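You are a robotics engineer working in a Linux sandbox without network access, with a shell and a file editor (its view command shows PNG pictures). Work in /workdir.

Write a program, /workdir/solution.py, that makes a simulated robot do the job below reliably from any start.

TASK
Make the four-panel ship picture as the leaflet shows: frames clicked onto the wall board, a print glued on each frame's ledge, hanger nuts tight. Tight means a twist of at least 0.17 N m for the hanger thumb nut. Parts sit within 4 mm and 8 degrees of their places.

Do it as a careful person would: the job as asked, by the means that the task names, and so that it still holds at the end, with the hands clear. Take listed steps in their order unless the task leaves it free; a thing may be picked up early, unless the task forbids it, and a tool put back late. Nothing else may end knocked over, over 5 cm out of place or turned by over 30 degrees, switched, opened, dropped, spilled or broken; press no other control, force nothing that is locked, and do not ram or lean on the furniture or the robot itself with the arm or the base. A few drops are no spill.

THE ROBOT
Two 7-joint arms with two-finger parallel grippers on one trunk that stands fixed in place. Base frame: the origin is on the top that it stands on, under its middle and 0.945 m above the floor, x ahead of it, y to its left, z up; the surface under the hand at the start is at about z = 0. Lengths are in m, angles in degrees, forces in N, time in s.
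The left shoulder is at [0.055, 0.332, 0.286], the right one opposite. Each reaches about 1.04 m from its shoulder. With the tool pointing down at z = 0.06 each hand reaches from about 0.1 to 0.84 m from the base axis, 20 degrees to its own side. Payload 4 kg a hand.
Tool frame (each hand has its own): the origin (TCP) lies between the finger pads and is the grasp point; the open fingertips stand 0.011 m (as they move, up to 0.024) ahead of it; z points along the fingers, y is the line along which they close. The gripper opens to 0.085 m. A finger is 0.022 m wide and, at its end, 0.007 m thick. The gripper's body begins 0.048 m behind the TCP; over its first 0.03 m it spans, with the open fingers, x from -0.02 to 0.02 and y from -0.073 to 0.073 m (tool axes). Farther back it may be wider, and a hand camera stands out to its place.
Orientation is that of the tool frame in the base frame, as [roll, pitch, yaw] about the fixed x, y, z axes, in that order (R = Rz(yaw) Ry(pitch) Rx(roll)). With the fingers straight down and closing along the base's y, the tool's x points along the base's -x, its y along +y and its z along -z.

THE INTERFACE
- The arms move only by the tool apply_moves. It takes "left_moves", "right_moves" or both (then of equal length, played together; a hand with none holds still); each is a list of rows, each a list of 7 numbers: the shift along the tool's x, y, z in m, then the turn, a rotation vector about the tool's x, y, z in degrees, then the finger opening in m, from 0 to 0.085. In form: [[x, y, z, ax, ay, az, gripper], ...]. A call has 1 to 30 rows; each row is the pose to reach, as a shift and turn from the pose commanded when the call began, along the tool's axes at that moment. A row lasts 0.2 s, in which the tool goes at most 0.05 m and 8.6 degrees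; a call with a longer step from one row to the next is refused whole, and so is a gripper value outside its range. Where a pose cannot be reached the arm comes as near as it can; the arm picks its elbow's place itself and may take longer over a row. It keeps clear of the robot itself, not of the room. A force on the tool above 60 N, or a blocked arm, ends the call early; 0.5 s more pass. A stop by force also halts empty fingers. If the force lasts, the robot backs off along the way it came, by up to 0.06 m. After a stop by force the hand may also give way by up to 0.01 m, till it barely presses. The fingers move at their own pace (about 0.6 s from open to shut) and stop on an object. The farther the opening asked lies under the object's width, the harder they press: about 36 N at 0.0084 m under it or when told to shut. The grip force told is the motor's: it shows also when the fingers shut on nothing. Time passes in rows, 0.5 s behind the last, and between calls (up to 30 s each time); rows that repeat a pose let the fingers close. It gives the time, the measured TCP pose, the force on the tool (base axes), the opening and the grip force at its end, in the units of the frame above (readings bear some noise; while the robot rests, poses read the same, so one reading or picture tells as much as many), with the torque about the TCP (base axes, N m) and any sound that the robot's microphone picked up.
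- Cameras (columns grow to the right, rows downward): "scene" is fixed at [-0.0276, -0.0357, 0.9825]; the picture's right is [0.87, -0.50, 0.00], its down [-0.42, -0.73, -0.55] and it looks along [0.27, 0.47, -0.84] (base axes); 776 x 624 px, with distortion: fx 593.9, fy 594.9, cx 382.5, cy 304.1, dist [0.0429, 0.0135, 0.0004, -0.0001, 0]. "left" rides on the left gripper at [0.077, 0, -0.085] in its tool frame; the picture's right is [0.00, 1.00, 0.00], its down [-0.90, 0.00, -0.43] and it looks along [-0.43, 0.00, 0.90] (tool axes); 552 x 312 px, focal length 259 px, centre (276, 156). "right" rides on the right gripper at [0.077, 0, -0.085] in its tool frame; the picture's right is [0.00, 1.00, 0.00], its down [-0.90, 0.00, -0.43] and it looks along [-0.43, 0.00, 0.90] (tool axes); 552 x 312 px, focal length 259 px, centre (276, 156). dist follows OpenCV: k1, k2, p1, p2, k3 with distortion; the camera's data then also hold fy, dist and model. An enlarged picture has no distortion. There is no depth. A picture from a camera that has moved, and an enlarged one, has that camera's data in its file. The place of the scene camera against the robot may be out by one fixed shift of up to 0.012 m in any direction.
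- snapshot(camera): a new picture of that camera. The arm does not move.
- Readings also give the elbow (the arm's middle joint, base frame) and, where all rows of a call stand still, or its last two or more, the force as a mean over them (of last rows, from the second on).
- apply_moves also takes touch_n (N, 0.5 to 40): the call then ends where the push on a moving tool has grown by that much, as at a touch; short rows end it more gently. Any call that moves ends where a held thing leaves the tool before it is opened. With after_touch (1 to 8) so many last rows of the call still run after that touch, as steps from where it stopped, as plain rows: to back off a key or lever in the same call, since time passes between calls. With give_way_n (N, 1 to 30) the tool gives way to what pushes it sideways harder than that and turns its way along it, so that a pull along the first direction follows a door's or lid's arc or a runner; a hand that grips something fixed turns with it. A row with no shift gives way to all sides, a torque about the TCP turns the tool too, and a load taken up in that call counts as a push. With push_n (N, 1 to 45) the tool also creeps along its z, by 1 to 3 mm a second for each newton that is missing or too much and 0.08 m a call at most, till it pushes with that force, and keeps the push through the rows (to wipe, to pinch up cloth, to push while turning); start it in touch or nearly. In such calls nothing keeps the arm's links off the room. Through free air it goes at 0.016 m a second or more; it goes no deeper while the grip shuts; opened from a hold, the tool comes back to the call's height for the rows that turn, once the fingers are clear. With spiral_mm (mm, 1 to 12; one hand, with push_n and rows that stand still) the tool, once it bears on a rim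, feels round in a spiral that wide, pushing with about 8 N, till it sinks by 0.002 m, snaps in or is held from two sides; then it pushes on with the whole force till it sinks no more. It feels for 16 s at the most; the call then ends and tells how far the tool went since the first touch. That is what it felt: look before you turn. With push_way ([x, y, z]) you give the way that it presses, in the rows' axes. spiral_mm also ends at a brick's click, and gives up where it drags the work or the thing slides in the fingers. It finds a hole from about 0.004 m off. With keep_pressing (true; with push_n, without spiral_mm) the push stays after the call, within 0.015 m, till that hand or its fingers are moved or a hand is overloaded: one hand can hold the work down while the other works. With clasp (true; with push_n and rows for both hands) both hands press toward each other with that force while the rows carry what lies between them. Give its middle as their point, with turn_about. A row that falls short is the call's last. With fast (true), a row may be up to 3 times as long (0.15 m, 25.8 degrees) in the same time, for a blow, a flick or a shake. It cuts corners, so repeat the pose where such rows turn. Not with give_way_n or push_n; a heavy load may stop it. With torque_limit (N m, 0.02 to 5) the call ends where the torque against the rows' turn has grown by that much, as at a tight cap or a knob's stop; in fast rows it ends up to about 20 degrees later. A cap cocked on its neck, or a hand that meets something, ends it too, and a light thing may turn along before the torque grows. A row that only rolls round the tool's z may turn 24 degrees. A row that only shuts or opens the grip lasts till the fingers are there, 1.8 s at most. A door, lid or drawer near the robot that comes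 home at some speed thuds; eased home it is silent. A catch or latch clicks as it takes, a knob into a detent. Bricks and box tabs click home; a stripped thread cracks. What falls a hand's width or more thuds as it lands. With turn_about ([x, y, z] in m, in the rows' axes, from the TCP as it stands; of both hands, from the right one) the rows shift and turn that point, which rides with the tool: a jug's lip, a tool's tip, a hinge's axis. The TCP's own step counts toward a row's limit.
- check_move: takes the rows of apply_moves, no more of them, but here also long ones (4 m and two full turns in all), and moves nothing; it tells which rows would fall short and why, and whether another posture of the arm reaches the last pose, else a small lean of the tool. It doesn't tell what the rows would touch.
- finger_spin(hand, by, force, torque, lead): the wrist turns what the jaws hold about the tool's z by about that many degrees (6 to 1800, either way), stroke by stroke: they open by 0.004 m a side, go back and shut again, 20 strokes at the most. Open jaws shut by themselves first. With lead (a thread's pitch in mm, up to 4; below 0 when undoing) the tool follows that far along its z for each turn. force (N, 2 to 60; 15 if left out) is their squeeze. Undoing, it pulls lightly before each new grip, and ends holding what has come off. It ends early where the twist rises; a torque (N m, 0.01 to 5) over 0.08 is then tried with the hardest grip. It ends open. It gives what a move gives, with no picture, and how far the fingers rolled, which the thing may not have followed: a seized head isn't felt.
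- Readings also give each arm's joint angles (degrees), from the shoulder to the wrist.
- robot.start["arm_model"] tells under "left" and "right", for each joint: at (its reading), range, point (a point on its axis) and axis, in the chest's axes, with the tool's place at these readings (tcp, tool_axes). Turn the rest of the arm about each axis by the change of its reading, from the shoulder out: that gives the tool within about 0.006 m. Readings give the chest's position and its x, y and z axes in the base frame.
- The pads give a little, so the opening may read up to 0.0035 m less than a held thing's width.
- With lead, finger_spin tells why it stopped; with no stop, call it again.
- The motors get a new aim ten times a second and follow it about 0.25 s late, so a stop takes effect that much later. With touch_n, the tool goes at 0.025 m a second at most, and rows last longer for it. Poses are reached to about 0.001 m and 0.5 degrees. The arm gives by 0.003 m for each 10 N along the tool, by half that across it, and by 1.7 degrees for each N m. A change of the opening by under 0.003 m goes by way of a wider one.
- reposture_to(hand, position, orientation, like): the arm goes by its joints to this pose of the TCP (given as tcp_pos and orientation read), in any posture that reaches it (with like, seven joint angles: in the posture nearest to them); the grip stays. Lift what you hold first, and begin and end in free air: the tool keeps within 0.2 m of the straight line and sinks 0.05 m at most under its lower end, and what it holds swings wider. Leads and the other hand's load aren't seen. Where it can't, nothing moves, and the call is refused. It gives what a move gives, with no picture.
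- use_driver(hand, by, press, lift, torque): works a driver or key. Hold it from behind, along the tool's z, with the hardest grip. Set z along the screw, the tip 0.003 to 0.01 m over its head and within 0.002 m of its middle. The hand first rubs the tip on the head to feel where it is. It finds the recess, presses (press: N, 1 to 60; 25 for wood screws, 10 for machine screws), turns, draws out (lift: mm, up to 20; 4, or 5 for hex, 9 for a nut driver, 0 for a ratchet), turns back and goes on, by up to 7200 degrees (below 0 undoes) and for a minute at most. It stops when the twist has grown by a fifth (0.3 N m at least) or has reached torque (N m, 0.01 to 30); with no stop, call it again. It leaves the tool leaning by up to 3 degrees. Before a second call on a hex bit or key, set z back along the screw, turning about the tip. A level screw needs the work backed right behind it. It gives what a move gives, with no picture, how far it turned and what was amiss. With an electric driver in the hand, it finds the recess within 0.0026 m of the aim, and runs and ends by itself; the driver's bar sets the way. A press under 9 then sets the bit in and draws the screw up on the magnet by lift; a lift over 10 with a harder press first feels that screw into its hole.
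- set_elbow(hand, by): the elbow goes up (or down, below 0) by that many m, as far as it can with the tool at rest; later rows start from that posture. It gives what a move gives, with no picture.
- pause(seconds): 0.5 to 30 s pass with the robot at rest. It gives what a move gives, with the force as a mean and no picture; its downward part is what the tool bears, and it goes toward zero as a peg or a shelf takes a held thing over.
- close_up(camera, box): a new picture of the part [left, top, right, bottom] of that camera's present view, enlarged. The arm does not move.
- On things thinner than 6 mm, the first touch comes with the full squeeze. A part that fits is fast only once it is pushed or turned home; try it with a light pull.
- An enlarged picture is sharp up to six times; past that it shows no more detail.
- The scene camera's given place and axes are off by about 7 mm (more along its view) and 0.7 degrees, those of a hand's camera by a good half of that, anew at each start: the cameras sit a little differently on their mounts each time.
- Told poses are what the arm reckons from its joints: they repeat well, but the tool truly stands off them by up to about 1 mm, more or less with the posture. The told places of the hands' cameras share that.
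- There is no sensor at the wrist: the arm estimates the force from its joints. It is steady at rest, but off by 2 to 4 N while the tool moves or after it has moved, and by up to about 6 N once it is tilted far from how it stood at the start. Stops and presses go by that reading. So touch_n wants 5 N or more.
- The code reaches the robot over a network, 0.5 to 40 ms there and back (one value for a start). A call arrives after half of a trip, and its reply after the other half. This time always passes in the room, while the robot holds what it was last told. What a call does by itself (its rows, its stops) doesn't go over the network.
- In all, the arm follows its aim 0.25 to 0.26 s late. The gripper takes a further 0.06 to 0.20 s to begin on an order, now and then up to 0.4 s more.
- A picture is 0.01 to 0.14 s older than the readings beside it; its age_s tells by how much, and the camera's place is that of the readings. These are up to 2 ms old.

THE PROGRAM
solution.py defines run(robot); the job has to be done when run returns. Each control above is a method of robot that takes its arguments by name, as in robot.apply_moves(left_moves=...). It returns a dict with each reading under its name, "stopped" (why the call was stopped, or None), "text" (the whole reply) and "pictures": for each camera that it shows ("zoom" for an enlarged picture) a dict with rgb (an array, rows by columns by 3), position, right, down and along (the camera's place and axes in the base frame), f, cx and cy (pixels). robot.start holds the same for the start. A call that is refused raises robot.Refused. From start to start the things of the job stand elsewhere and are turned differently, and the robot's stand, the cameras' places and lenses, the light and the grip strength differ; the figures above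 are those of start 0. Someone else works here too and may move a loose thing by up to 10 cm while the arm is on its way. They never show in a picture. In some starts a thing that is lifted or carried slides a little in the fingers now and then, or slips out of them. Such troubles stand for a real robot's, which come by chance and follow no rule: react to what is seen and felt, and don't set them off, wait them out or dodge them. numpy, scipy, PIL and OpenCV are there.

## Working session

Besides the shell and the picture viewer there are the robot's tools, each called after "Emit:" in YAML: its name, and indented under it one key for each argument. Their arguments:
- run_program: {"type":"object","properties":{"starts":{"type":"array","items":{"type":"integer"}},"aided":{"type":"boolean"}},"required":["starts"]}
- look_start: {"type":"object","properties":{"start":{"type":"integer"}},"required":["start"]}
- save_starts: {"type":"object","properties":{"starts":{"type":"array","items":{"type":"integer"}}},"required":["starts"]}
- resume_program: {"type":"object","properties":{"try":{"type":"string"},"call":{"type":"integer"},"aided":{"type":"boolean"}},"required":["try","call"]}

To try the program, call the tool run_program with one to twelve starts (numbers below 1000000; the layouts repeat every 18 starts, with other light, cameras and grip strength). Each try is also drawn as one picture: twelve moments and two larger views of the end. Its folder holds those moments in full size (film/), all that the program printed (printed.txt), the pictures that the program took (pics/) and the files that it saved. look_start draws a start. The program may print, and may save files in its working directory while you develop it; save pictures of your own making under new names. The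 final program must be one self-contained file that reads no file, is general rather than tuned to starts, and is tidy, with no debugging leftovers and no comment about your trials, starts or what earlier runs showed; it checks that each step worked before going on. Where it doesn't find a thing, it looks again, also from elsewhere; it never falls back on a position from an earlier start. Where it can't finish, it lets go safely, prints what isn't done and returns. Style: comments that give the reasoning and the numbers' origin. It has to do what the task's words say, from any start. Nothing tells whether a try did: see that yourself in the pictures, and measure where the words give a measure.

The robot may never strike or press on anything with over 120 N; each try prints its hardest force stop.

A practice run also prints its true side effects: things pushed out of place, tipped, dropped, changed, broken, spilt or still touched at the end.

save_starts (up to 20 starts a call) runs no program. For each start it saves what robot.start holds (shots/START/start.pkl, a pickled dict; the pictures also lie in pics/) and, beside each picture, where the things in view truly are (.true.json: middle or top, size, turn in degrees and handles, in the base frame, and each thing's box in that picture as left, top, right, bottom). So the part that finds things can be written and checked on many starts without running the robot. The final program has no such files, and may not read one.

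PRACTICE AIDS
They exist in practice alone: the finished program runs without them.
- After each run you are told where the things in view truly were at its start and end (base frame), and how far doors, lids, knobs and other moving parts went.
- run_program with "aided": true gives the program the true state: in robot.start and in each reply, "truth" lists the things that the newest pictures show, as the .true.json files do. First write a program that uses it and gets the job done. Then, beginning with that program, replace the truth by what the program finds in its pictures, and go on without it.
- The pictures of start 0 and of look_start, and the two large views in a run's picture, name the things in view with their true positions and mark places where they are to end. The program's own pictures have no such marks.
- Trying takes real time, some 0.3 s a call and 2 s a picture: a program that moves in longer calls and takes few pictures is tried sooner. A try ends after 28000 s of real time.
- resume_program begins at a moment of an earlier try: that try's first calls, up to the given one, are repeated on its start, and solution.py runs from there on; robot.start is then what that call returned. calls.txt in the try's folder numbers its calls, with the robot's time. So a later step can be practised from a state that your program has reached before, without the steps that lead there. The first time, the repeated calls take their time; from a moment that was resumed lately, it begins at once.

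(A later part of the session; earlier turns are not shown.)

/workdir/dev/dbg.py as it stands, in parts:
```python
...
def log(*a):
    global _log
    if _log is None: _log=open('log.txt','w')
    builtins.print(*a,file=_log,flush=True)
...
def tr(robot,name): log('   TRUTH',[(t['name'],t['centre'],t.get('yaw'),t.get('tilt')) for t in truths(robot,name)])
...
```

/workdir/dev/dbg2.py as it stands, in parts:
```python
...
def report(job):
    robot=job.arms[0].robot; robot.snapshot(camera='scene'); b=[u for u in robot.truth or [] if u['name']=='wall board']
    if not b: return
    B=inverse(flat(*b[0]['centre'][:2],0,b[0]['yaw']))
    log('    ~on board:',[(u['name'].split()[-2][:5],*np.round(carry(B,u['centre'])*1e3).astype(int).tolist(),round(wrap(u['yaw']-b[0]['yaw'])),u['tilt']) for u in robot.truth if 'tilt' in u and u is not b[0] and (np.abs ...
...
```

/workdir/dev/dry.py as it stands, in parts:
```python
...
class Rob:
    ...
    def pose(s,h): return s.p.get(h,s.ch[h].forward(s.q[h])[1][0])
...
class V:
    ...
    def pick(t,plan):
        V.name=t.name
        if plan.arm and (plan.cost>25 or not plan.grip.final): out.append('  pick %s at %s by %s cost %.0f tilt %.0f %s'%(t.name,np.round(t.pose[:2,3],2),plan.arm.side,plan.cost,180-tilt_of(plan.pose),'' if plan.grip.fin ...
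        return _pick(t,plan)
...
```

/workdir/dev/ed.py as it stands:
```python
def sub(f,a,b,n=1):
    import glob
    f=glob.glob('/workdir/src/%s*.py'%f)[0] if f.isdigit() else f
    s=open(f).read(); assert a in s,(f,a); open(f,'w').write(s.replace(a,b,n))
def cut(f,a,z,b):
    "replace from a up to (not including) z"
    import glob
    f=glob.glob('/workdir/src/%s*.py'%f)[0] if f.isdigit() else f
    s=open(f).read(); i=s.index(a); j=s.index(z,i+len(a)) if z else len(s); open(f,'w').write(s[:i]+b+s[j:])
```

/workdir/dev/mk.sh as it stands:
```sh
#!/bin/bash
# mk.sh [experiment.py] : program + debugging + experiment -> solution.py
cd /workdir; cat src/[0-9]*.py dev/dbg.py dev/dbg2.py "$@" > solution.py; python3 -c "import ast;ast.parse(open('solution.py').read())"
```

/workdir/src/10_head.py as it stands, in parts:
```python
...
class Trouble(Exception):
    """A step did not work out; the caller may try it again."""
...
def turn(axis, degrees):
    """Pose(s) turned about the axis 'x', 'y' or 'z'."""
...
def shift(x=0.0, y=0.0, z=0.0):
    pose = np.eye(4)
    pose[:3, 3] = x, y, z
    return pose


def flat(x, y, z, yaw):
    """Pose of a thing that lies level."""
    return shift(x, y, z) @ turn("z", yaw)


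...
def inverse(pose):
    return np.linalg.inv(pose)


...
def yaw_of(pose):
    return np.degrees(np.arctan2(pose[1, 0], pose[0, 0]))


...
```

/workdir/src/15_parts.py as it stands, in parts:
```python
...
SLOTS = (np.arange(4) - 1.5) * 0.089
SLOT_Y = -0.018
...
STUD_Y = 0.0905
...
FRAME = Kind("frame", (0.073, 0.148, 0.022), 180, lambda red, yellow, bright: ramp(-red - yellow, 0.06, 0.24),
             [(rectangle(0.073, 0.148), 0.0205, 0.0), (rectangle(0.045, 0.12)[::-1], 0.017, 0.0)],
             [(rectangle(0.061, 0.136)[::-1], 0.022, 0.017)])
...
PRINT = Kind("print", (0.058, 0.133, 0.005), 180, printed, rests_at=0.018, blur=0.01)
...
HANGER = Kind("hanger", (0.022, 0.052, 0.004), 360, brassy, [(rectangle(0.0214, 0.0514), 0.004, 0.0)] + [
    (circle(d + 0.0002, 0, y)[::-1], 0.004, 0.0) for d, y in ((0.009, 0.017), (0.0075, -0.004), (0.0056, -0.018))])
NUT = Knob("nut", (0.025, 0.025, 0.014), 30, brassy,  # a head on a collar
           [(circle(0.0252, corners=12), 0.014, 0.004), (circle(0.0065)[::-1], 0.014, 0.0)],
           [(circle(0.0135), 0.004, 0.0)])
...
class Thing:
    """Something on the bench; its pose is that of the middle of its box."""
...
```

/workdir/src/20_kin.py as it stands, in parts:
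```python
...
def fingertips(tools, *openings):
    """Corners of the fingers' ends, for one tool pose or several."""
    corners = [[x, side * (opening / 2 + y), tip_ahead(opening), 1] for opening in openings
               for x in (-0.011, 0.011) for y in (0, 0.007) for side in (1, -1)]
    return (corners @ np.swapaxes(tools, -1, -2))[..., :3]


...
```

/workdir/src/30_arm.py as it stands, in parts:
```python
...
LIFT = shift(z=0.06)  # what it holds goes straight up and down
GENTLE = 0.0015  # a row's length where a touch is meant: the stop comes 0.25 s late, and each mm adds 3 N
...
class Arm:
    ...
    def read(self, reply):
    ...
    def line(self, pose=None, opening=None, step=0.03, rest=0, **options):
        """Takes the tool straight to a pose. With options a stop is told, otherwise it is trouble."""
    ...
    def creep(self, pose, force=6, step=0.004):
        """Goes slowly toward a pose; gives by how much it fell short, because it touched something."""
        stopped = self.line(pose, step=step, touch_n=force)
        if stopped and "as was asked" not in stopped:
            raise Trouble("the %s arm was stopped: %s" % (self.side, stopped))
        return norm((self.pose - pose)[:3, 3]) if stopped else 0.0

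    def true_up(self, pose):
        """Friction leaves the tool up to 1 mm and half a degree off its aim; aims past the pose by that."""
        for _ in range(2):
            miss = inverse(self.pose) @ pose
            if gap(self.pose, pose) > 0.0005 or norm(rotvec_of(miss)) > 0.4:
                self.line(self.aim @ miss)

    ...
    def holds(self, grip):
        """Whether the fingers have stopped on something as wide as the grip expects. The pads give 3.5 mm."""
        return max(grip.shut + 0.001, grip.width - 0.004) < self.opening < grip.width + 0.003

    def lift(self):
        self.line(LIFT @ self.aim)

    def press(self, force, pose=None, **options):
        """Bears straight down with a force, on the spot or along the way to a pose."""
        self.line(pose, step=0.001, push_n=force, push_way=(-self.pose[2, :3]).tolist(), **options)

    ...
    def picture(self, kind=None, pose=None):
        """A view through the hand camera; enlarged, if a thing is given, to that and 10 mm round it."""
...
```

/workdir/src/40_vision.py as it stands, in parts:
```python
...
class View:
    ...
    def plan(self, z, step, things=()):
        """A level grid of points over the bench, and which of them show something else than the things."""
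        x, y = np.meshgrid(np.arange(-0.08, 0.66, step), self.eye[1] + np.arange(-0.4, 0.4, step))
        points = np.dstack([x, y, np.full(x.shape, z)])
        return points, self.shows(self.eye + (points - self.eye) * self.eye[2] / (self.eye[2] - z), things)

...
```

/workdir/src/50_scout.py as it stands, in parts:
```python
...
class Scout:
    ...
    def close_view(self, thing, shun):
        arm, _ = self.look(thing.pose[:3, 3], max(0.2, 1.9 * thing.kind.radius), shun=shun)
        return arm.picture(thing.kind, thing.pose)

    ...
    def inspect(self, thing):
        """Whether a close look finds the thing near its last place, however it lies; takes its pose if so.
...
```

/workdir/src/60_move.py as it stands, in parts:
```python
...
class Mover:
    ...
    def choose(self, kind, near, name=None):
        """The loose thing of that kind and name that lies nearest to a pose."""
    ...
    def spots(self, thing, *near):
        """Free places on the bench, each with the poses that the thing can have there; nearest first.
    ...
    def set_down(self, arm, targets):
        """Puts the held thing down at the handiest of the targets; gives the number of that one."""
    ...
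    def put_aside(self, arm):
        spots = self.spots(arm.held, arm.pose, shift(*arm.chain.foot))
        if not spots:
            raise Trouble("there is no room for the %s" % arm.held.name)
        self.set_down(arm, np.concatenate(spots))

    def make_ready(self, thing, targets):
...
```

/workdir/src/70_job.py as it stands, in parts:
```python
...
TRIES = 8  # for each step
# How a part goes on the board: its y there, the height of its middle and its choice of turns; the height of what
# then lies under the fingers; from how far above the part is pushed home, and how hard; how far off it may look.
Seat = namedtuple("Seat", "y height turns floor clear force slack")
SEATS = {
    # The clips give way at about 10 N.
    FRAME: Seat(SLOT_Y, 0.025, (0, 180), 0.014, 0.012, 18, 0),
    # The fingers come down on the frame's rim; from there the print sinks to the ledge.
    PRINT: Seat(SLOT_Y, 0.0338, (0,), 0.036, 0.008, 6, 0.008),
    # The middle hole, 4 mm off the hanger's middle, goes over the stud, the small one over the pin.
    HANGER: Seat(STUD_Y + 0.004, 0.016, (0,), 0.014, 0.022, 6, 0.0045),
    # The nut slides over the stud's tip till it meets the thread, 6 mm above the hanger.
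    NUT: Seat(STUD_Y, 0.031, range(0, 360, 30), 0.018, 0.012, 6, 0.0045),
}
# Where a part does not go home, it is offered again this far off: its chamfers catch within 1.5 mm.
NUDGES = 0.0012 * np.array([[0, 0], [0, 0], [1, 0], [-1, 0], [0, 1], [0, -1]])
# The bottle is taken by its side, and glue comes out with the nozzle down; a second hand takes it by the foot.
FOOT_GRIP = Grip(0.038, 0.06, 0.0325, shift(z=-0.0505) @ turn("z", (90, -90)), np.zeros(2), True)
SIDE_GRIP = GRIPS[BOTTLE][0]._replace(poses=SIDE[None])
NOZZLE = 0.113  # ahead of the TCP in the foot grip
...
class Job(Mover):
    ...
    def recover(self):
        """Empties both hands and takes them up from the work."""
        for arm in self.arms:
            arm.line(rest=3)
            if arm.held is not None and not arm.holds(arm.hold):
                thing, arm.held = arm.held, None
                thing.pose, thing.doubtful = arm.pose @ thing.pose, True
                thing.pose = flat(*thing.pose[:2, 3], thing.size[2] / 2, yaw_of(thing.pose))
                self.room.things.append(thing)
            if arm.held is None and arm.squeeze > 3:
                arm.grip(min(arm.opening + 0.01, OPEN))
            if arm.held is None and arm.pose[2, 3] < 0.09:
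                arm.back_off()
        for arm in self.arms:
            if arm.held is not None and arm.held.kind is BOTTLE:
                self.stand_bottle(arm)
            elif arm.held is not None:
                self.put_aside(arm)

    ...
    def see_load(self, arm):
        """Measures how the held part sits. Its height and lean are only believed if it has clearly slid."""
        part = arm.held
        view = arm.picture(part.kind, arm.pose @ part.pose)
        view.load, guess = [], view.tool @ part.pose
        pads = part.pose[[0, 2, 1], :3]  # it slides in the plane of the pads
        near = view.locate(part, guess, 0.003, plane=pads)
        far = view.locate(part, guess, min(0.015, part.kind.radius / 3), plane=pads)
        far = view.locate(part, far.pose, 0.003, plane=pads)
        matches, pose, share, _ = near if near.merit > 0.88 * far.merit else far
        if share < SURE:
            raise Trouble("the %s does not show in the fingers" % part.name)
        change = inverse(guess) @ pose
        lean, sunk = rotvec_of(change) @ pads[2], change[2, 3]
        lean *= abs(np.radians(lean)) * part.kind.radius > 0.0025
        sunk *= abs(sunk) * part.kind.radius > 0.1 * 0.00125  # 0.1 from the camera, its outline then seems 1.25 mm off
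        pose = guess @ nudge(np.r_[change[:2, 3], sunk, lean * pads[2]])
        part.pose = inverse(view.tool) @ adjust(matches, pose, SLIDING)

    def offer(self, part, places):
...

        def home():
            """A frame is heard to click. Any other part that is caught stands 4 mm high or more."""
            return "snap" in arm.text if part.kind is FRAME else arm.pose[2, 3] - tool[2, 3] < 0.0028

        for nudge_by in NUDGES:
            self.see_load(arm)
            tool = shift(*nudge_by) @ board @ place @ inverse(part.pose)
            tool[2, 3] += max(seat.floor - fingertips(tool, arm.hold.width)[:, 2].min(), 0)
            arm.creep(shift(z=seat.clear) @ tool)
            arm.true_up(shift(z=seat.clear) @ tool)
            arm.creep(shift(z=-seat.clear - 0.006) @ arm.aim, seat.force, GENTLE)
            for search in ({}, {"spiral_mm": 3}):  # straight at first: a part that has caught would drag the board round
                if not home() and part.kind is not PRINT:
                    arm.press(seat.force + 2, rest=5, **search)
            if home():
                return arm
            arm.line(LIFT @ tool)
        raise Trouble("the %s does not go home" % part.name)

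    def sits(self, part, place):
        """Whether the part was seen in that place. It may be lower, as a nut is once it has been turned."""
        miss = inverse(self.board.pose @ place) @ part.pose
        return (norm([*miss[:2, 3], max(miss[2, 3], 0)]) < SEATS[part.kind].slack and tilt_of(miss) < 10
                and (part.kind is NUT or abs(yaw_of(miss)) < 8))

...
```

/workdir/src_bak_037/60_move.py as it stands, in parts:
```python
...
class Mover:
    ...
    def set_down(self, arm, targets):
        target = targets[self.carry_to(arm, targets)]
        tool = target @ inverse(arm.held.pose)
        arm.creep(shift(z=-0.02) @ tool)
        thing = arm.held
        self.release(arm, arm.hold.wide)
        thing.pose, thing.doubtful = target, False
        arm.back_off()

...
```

```bash
cd /workdir && cat > /tmp/e2.py <<'E'
exec(open('/workdir/dev/ed.py').read())
cut('70','# How a part goes on the board','# The bottle is taken by its side','''# How a part goes on the board: its y there, the height of its middle and its choice of turns; the height of what
# then lies under the fingers; from how far above the part is pushed home, and how hard; after how many offers the
# hand feels round for the place; how far off the part may look in the end.
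Seat = namedtuple("Seat", "y height turns floor clear force patience slack")
SEATS = {
    # The clips give way at about 10 N.
    FRAME: Seat(SLOT_Y, 0.025, (0, 180), 0.014, 0.012, 18, 0, 0),
    # The fingers come down on the frame's rim; from there the print sinks to the ledge.
    PRINT: Seat(SLOT_Y, 0.0338, (0,), 0.036, 0.008, 6, np.inf, 0.008),
    # The middle hole, 4 mm off the hanger's middle, goes over the stud, the small one over the pin.
    # Dragged over the stud's tip, the thin plate may roll in the fingers.
    HANGER: Seat(STUD_Y + 0.004, 0.016, (0,), 0.014, 0.022, 6, 5, 0.0045),
    # The nut slides over the stud's tip till it meets the thread, 6 mm above the hanger.
    NUT: Seat(STUD_Y, 0.031, range(0, 360, 30), 0.018, 0.012, 6, 0, 0.0045),
}
# Where a part does not go home, it is offered again this far off: its chamfers catch within 1.5 mm.
NUDGES = 0.0014 * np.array([[0, 0], [0, 1], [0, -1], [1, 0], [-1, 0], [0, 0]])
''')
cut('70','        def home():','    def sits(','''        def home():
            """A frame is heard to click. Any other part that is caught stands 4 mm high or more."""
            arm.check_load()
            return "snap" in arm.text if part.kind is FRAME else arm.pose[2, 3] - tool[2, 3] < 0.0028

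        for offers, nudge_by in enumerate(NUDGES):
            self.see_load(arm)
            tool = shift(*nudge_by) @ board @ place @ inverse(part.pose)
            tool[2, 3] += max(seat.floor - fingertips(tool, arm.hold.width)[:, 2].min(), 0)
            arm.creep(shift(z=seat.clear) @ tool)
            arm.check_load()
            arm.true_up(shift(z=seat.clear) @ tool)
            arm.creep(shift(z=-seat.clear - 0.006) @ arm.aim, seat.force, GENTLE)
            if not home() and part.kind is not PRINT:  # straight at first: what has caught would drag the board round
                arm.press(seat.force + 2, rest=5)
            if not home() and offers >= seat.patience:
                arm.press(seat.force + 2, rest=5, spiral_mm=3)
            if home():
                return arm
            arm.line(LIFT @ tool)
        raise Trouble("the %s does not go home" % part.name)

''')
sub('70','''        part = arm.held
        view = arm.picture(part.kind, arm.pose @ part.pose)''','''        arm.check_load()
        part = arm.held
        view = arm.picture(part.kind, arm.pose @ part.pose)''')
sub('30','''    def lift(self):''','''    def check_load(self):
        if not self.holds(self.hold):
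            raise Trouble("the %s has slipped" % self.held.name)

    def lift(self):''')
sub('70','''            if arm.held is not None and not arm.holds(arm.hold):
''','''            if arm.held is not None and arm.opening < arm.order + 0.001:  # the fingers have shut on nothing
''')
sub('60','''        self.set_down(arm, np.concatenate(spots))
''','''        thing = arm.held
        self.set_down(arm, np.concatenate(spots))
        thing.doubtful = True  # it may have turned in the fingers
''')
E
python3 /tmp/e2.py; grep -n "def set_down" -A10 src/60_move.py; grep -a "opening\|w=" runs/040_start176/log.txt | awk '/w=5[3-9]/{print $0}' | grep -o "w=5[0-9.]* gf=[0-9.]*" | sort | uniq -c | sort -k2 | awk '{print $2,$3}' | awk -F'[= ]' '{a[$2]=a[$2]" "$4} END{for(k in a) print k, substr(a[k],1,60)}' | sort; for r in runs/039* runs/040*; do grep -a "0, 54.0\] " $r/log.txt | grep -o " w=5[0-9.]*" | sort | uniq -c | tr -s ' \n' ' '; echo; done
```

```text
195:    def set_down(self, arm, targets):
196-        """Puts the held thing down at the handiest of the targets; gives the number of that one."""
197-        thing, chosen = arm.held, self.carry_to(arm, targets)
198-        arm.creep(shift(z=-0.02) @ targets[chosen] @ inverse(thing.pose))
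199-        self.release(arm, arm.hold.wide)
200-        thing.pose, thing.doubtful = targets[chosen], False
201-        arm.back_off()
202-        return chosen
203-
204-    def put_aside(self, arm):
205-        spots = self.spots(arm.held, arm.pose, shift(*arm.chain.foot))
58.0  10.5 10.6 10.7 10.8 10.9 11.0 11.1 11.2 11.3 11.4 11.5 11.6
 17 w=58.1 
 13 w=58.0 
 14 w=58.0 
 3 w=58.1 
 6 w=57.9 
 13 w=58.1 
 3 w=58.1 
 12 w=58.1 
 16 w=57.9 

 2 w=53.8 52 w=58.1 
 12 w=58.1 
 14 w=57.9 
 15 w=58.1 
 6 w=58.0 
 12 w=58.0 
 12 w=57.9 
 4 w=58.0 
 16 w=58.0 
 15 w=58.0 
```

```bash
cd /workdir && sed -i 's/arm.opening < arm.order + 0.001:/arm.opening < arm.order + 0.002:/' src/70_job.py && cat > dev/x41.py <<'E'

_cwd=os.getcwd(); _S=int(_cwd.split('start')[-1]) if 'start' in _cwd else -1
if _S in(0,54):
    MAXPRINT=22; SKIP={15,16,17,18,19,20}
    _bbm=Job.board_by_mark; _done=set()
    def _b(self,arm,kind,x):
        p=_bbm(self,arm,kind,x)
        if kind is PRINT and x not in _done:
            _done.add(x); e={0:[(0,.005,0),(.003,0,0),(0,-.006,0),(0,0,2.5)],54:[(.003,.004,0),(0,.0065,0),(-.0035,0,0),(0,-.004,-1.5)]}[_S][list(SLOTS).index(x)]
            log('    ~EXPERIMENT offset',e); c=shift(x,SLOT_Y); p=p@c@flat(e[0],e[1],0,e[2])@inverse(c)
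        return p
    Job.board_by_mark=_b
    def HOOK(job,i):
        if i in(8,10,12,14): report(job)
_mf=Job.misfit
def _mf2(self,part,frame):
    e=_mf(self,part,frame); log('    ~misfit',np.round((inverse(part.pose)@e@part.pose)[:2,3]*1e3,1),round(yaw_of(e),1)); report(self); return e
Job.misfit=_mf2
def flip(job,p,lean,falls):
    sp=job.spots(Thing(HANGER,p.pose),job.board.pose)[0][0]; h=lambda a: .0125*np.sin(np.radians(a))+.007*abs(np.cos(np.radians(a)))
    T,F=(np.array([shift(*sp[:2,3],h(l))@turn('z',a)@turn('x',l)@turn('z',r) for a in range(0,360,30) for r in range(0,360,30)]) for l in(lean,falls))
    p.pose=F[job.set_down(job.pick(p,job.plan(p,p.pose,T,False)),T)]; eyes=[]
    for i in range(8 if falls>100 else 1):
        v=job.scout.close_view(p,eyes); eyes.append(v.eye); tr(job.arms[0].robot,'thumb')
    log('    ~EXPERIMENT flipped',lean); job.scout.inspect(p)
if _S in(72,57):  # nut upside down
    MAXPRINT=22; SKIP=set(range(1,15))
    def HOOK(job,i):
        if i in(17,19):
            p=job.choose(NUT,job.board.pose)
            try:
                flip(job,p,84,90)
                for lean in(150,140,130):
                    try: flip(job,p,lean,180); break
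                    except OutOfReach: log('    ~EXPERIMENT no plan',lean)
            except Exception as e: log('    ~EXPERIMENT failed',e); job.recover()
            p.pose=flat(*p.pose[:2,3],.007,0); p.doubtful=True
E
dev/mk.sh dev/x41.py && OMP_NUM_THREADS=1 timeout 500 python3 dev/dry.py "[0,6,12]" 2>&1 | tail -8 | cut -c1-200
```

```text
  glue the ledges: float division by zero
  bottle [0.336 0.289] moved [0. 0.]
  FAILED glue the ledges
12/0: sim 823 cpu 23 [] gluer 
  pick frame at [0.21 0.36] by right cost 33 tilt 0 
  glue the ledges: float division by zero
  bottle [ 0.368 -0.218] moved [0. 0.]
  FAILED glue the ledges
```

```bash
cd /workdir && grep -n "grip_force\|squeeze" dev/dry.py | cut -c1-260
```

```text
13:            p=s.pose(h); r.update({h+'_tcp_pos':p[:3,3],h+'_orientation':Rotation.from_matrix(p[:3,:3]).as_euler('xyz',degrees=True),h+'_joint angles':s.q[h],h+'_gripper_width':s.w[h],h+'_grip_force':0,h+'_ft_torque':[0,0,s.tw]})
```

```bash
cd /workdir && sed -i "s/h+'_grip_force':0,/h+'_grip_force':20*(.0365<s.w[h]<.0385 and s.w[h]!=.038),/" dev/dry.py && sed -n 1,60p dev/dry.py | cut -c1-240
```

```text
# kinematic dry run of the job, no vision:  dry.py layouts [seed]
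exec(open('/workdir/dev/data.py').read())
import os,inspect,traceback,multiprocessing as mp
class Rob:
    class Refused(Exception): pass
    def __init__(s,n):
        s.start=Fake(n).start; s.ch={h:Chain(s.start,h) for h in('left','right')}
        s.q={h:np.array(s.start[h+'_joint angles'],float) for h in s.ch}; s.w={h:.085 for h in s.ch}; s.t=0; s.p={}; s.turned=0; s.tw=0; s.out=[]
    def pose(s,h): return s.p.get(h,s.ch[h].forward(s.q[h])[1][0])
    def reply(s,stopped=None):
        r=dict(text='heard: snap',stopped=stopped)
        for h in s.ch:
            p=s.pose(h); r.update({h+'_tcp_pos':p[:3,3],h+'_orientation':Rotation.from_matrix(p[:3,:3]).as_euler('xyz',degrees=True),h+'_joint angles':s.q[h],h+'_gripper_width':s.w[h],h+'_grip_force':20*(.0365<s.w[h]<.0385 and s.w[h]!=.038)
        return r
    def reposture_to(s,hand,position,orientation,like): s.t+=1.5+np.abs(s.q[hand]-like).max()/25; s.q[hand]=np.array(like); s.p.pop(hand,0); return s.reply()
    def apply_moves(s,**k):
        h='left' if 'left_moves' in k else 'right'; rows=k[h+'_moves']; p0=s.pose(h); assert len(rows)<=30; prev=np.eye(4)
        for r in rows:
            m=pose_of(r[:3],Rotation.from_rotvec(r[3:6],degrees=True).as_matrix()); d=inverse(prev)@m; prev=m
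            assert norm(d[:3,3])<.05 and norm(rotvec_of(d))<8.6,('long row',d)
            q=s.ch[h].solve(p0@m,s.q[h][2],np.sign(s.q[h][5]))
            if not s.ch[h].slack(q)>-.5: s.out.append('  UNREACH %s %s %s'%(h,np.round(q),[f.function for f in inspect.stack()[2:6]]))
            if np.isfinite(q).all(): s.q[h]=q
        s.p[h]=p0@m; s.w[h]=rows[-1][6]; s.t+=.5+.2*len(rows); s.tw=s.tw+1 if s.w[h]==0 else 0; s.w[h]+=.001*(s.tw>8)
        if 'torque_limit' in k:
            s.turned+=norm(rows[-1][3:6])
            if s.turned>2160: s.turned=0; return s.reply('torque')
        return s.reply()
class V:
    def __init__(s,arm): s.tool=arm.pose
    def match(s,kind,pose,*a,**k): return None,pose,1
    def locate(s,thing,pose,*a,**k): return Fit([],pose,1,1)
    def marks(s,p): return 1
    def dabs(s,p): return 6
    def motif(s,pose): return V.name,pose
Arm.picture=lambda s,*a: V(s)
Arm.holds=lambda s,g: True
adjust=lambda m,p,f: p
def _insp(s,t):
    s.look(t.pose[:3,3],max(.2,1.9*t.kind.radius)); t.doubtful=False; return True
Scout.inspect=_insp
_creep=Arm.creep
def creep(s,pose,force=None,step=0):
    f=inspect.stack()[1].function
    if f=='offer' and force or f=='feel': pose=shift(z=.006)@pose
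    if f=='set_down': pose=shift(z=.02)@pose
    if f=='dab': _creep(s,pose@shift(z=-.009)); return .01
    return _creep(s,pose,6)
Arm.creep=creep
EXTRA=json.load(open('/workdir/dev/extra.json'))
def layout(n):
    T=lay.truth(n)
    for u in EXTRA.get(str(n),[]):
        if not any(u['name']==t['name'] and norm(np.subtract(u['centre'],t['centre']))<.02 for t in T): T.append(u)
    return T
def one(a):
    n,seed=a; rob=Rob(n); rob.start={**rob.start,**rob.reply()}; job=Job(rob); out=rob.out; rng=np.random.default_rng(seed*100+n)
    def survey(s):
        for t in layout(n):
            if t['name'] in KIND:
```

```bash
cd /workdir && sed -i "s/20\*(.0365<s.w\[h\]<.0385 and s.w\[h\]!=.038)/20*(s.w[h]==.0325)/" dev/dry.py && OMP_NUM_THREADS=1 timeout 570 python3 dev/dry.py "range(18)" 2>&1 | grep -v "^  pick\|^  bottle" | cut -c1-200
```

```text
0/0: sim 1109 cpu 14 [138, 46, 157, 167, 0] gluer 
  turn left cost 22 tilt 0 stroke 150
  turn left cost 37 tilt 0 stroke 150
1/0: sim 1165 cpu 14 [145, 43, 155, 183, 0] gluer 
  turn left cost 15 tilt 0 stroke 150
  turn right cost 32 tilt 12 stroke 90
2/0: sim 1146 cpu 13 [142, 46, 166, 174, 0] gluer 
  (made up glue bottle at [0.34  0.084])
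  turn left cost 23 tilt 0 stroke 150
  turn left cost 24 tilt 0 stroke 120
3/0: sim 1151 cpu 15 [158, 44, 157, 174, 0] gluer 
  (made up glue bottle at [0.38 0.02])
  set down hanger [0.32 0.26]
  turn left cost 21 tilt 0 stroke 150
  turn left cost 24 tilt 0 stroke 120
4/0: sim 1164 cpu 13 [147, 46, 166, 175, 0] gluer 
  turn left cost 21 tilt 0 stroke 150
  turn left cost 24 tilt 0 stroke 120
5/0: sim 1224 cpu 26 [146, 43, 166, 175, 33] gluer 
  (made up glue bottle at [0.42 0.02])
  set down stern print [0.34 0.74]
  turn left cost 23 tilt 0 stroke 150
  put on nut 2: the nut is out of reach
  turn left cost 24 tilt 0 stroke 120
6/0: sim 1195 cpu 22 [146, 46, 162, 191, 0] gluer 
  set down bow print [0.12  0.745]
  turn left cost 22 tilt 0 stroke 150
  turn left cost 56 tilt 36 stroke 90
7/0: sim 1196 cpu 17 [138, 46, 159, 160, 0] gluer 
  (made up nut at [0.38  0.726])
  set down frame [0.38  0.806]
  set down hanger [0.14  0.606]
  turn right cost 24 tilt 0 stroke 150
  turn left cost 19 tilt 0 stroke 150
8/0: sim 1209 cpu 14 [146, 46, 168, 175, 0] gluer 
  turn left cost 22 tilt 0 stroke 150
  turn left cost 26 tilt 0 stroke 120
9/0: sim 1127 cpu 14 [138, 46, 157, 177, 0] gluer 
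  (made up glue bottle at [0.4   0.052])
  turn left cost 19 tilt 0 stroke 150
  turn left cost 26 tilt 0 stroke 120
10/0: sim 1159 cpu 13 [143, 46, 167, 177, 0] gluer 
  turn left cost 23 tilt 0 stroke 150
  turn left cost 26 tilt 0 stroke 120
11/0: sim 1121 cpu 14 [146, 46, 156, 160, 0] gluer 
  set down frame [0.44  0.815]
  turn left cost 20 tilt 0 stroke 150
  turn left cost 17 tilt 0 stroke 150
12/0: sim 1267 cpu 19 [140, 52, 162, 236, 0] gluer 
  turn left cost 17 tilt 0 stroke 150
  turn left cost 60 tilt 12 stroke 60
13/0: sim 1178 cpu 15 [141, 43, 157, 174, 0] gluer 
  (made up glue bottle at [0.42  0.036])
  set down frame [0.38  0.776]
  turn left cost 22 tilt 0 stroke 150
  turn left cost 24 tilt 0 stroke 120
14/0: sim 1175 cpu 18 [142, 46, 184, 156, 0] gluer 
  set down hanger [0.18  0.098]
  turn right cost 32 tilt 12 stroke 90
  turn right cost 19 tilt 0 stroke 150
15/0: sim 1155 cpu 13 [148, 45, 166, 174, 0] gluer 
  turn left cost 20 tilt 0 stroke 150
  turn left cost 19 tilt 0 stroke 120
16/0: sim 1216 cpu 15 [138, 46, 157, 195, 0] gluer 
  set down frame [0.42 0.78]
  set down hanger [0.18 0.58]
  turn left cost 22 tilt 0 stroke 150
  turn left cost 38 tilt 0 stroke 120
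17/0: sim 1234 cpu 24 [151, 43, 157, 186, 38] gluer 
  (made up glue bottle at [0.44 0.04])
  lay the rock print: the rock print is out of reach
  turn left cost 20 tilt 0 stroke 150
  turn left cost 25 tilt 0 stroke 120
```

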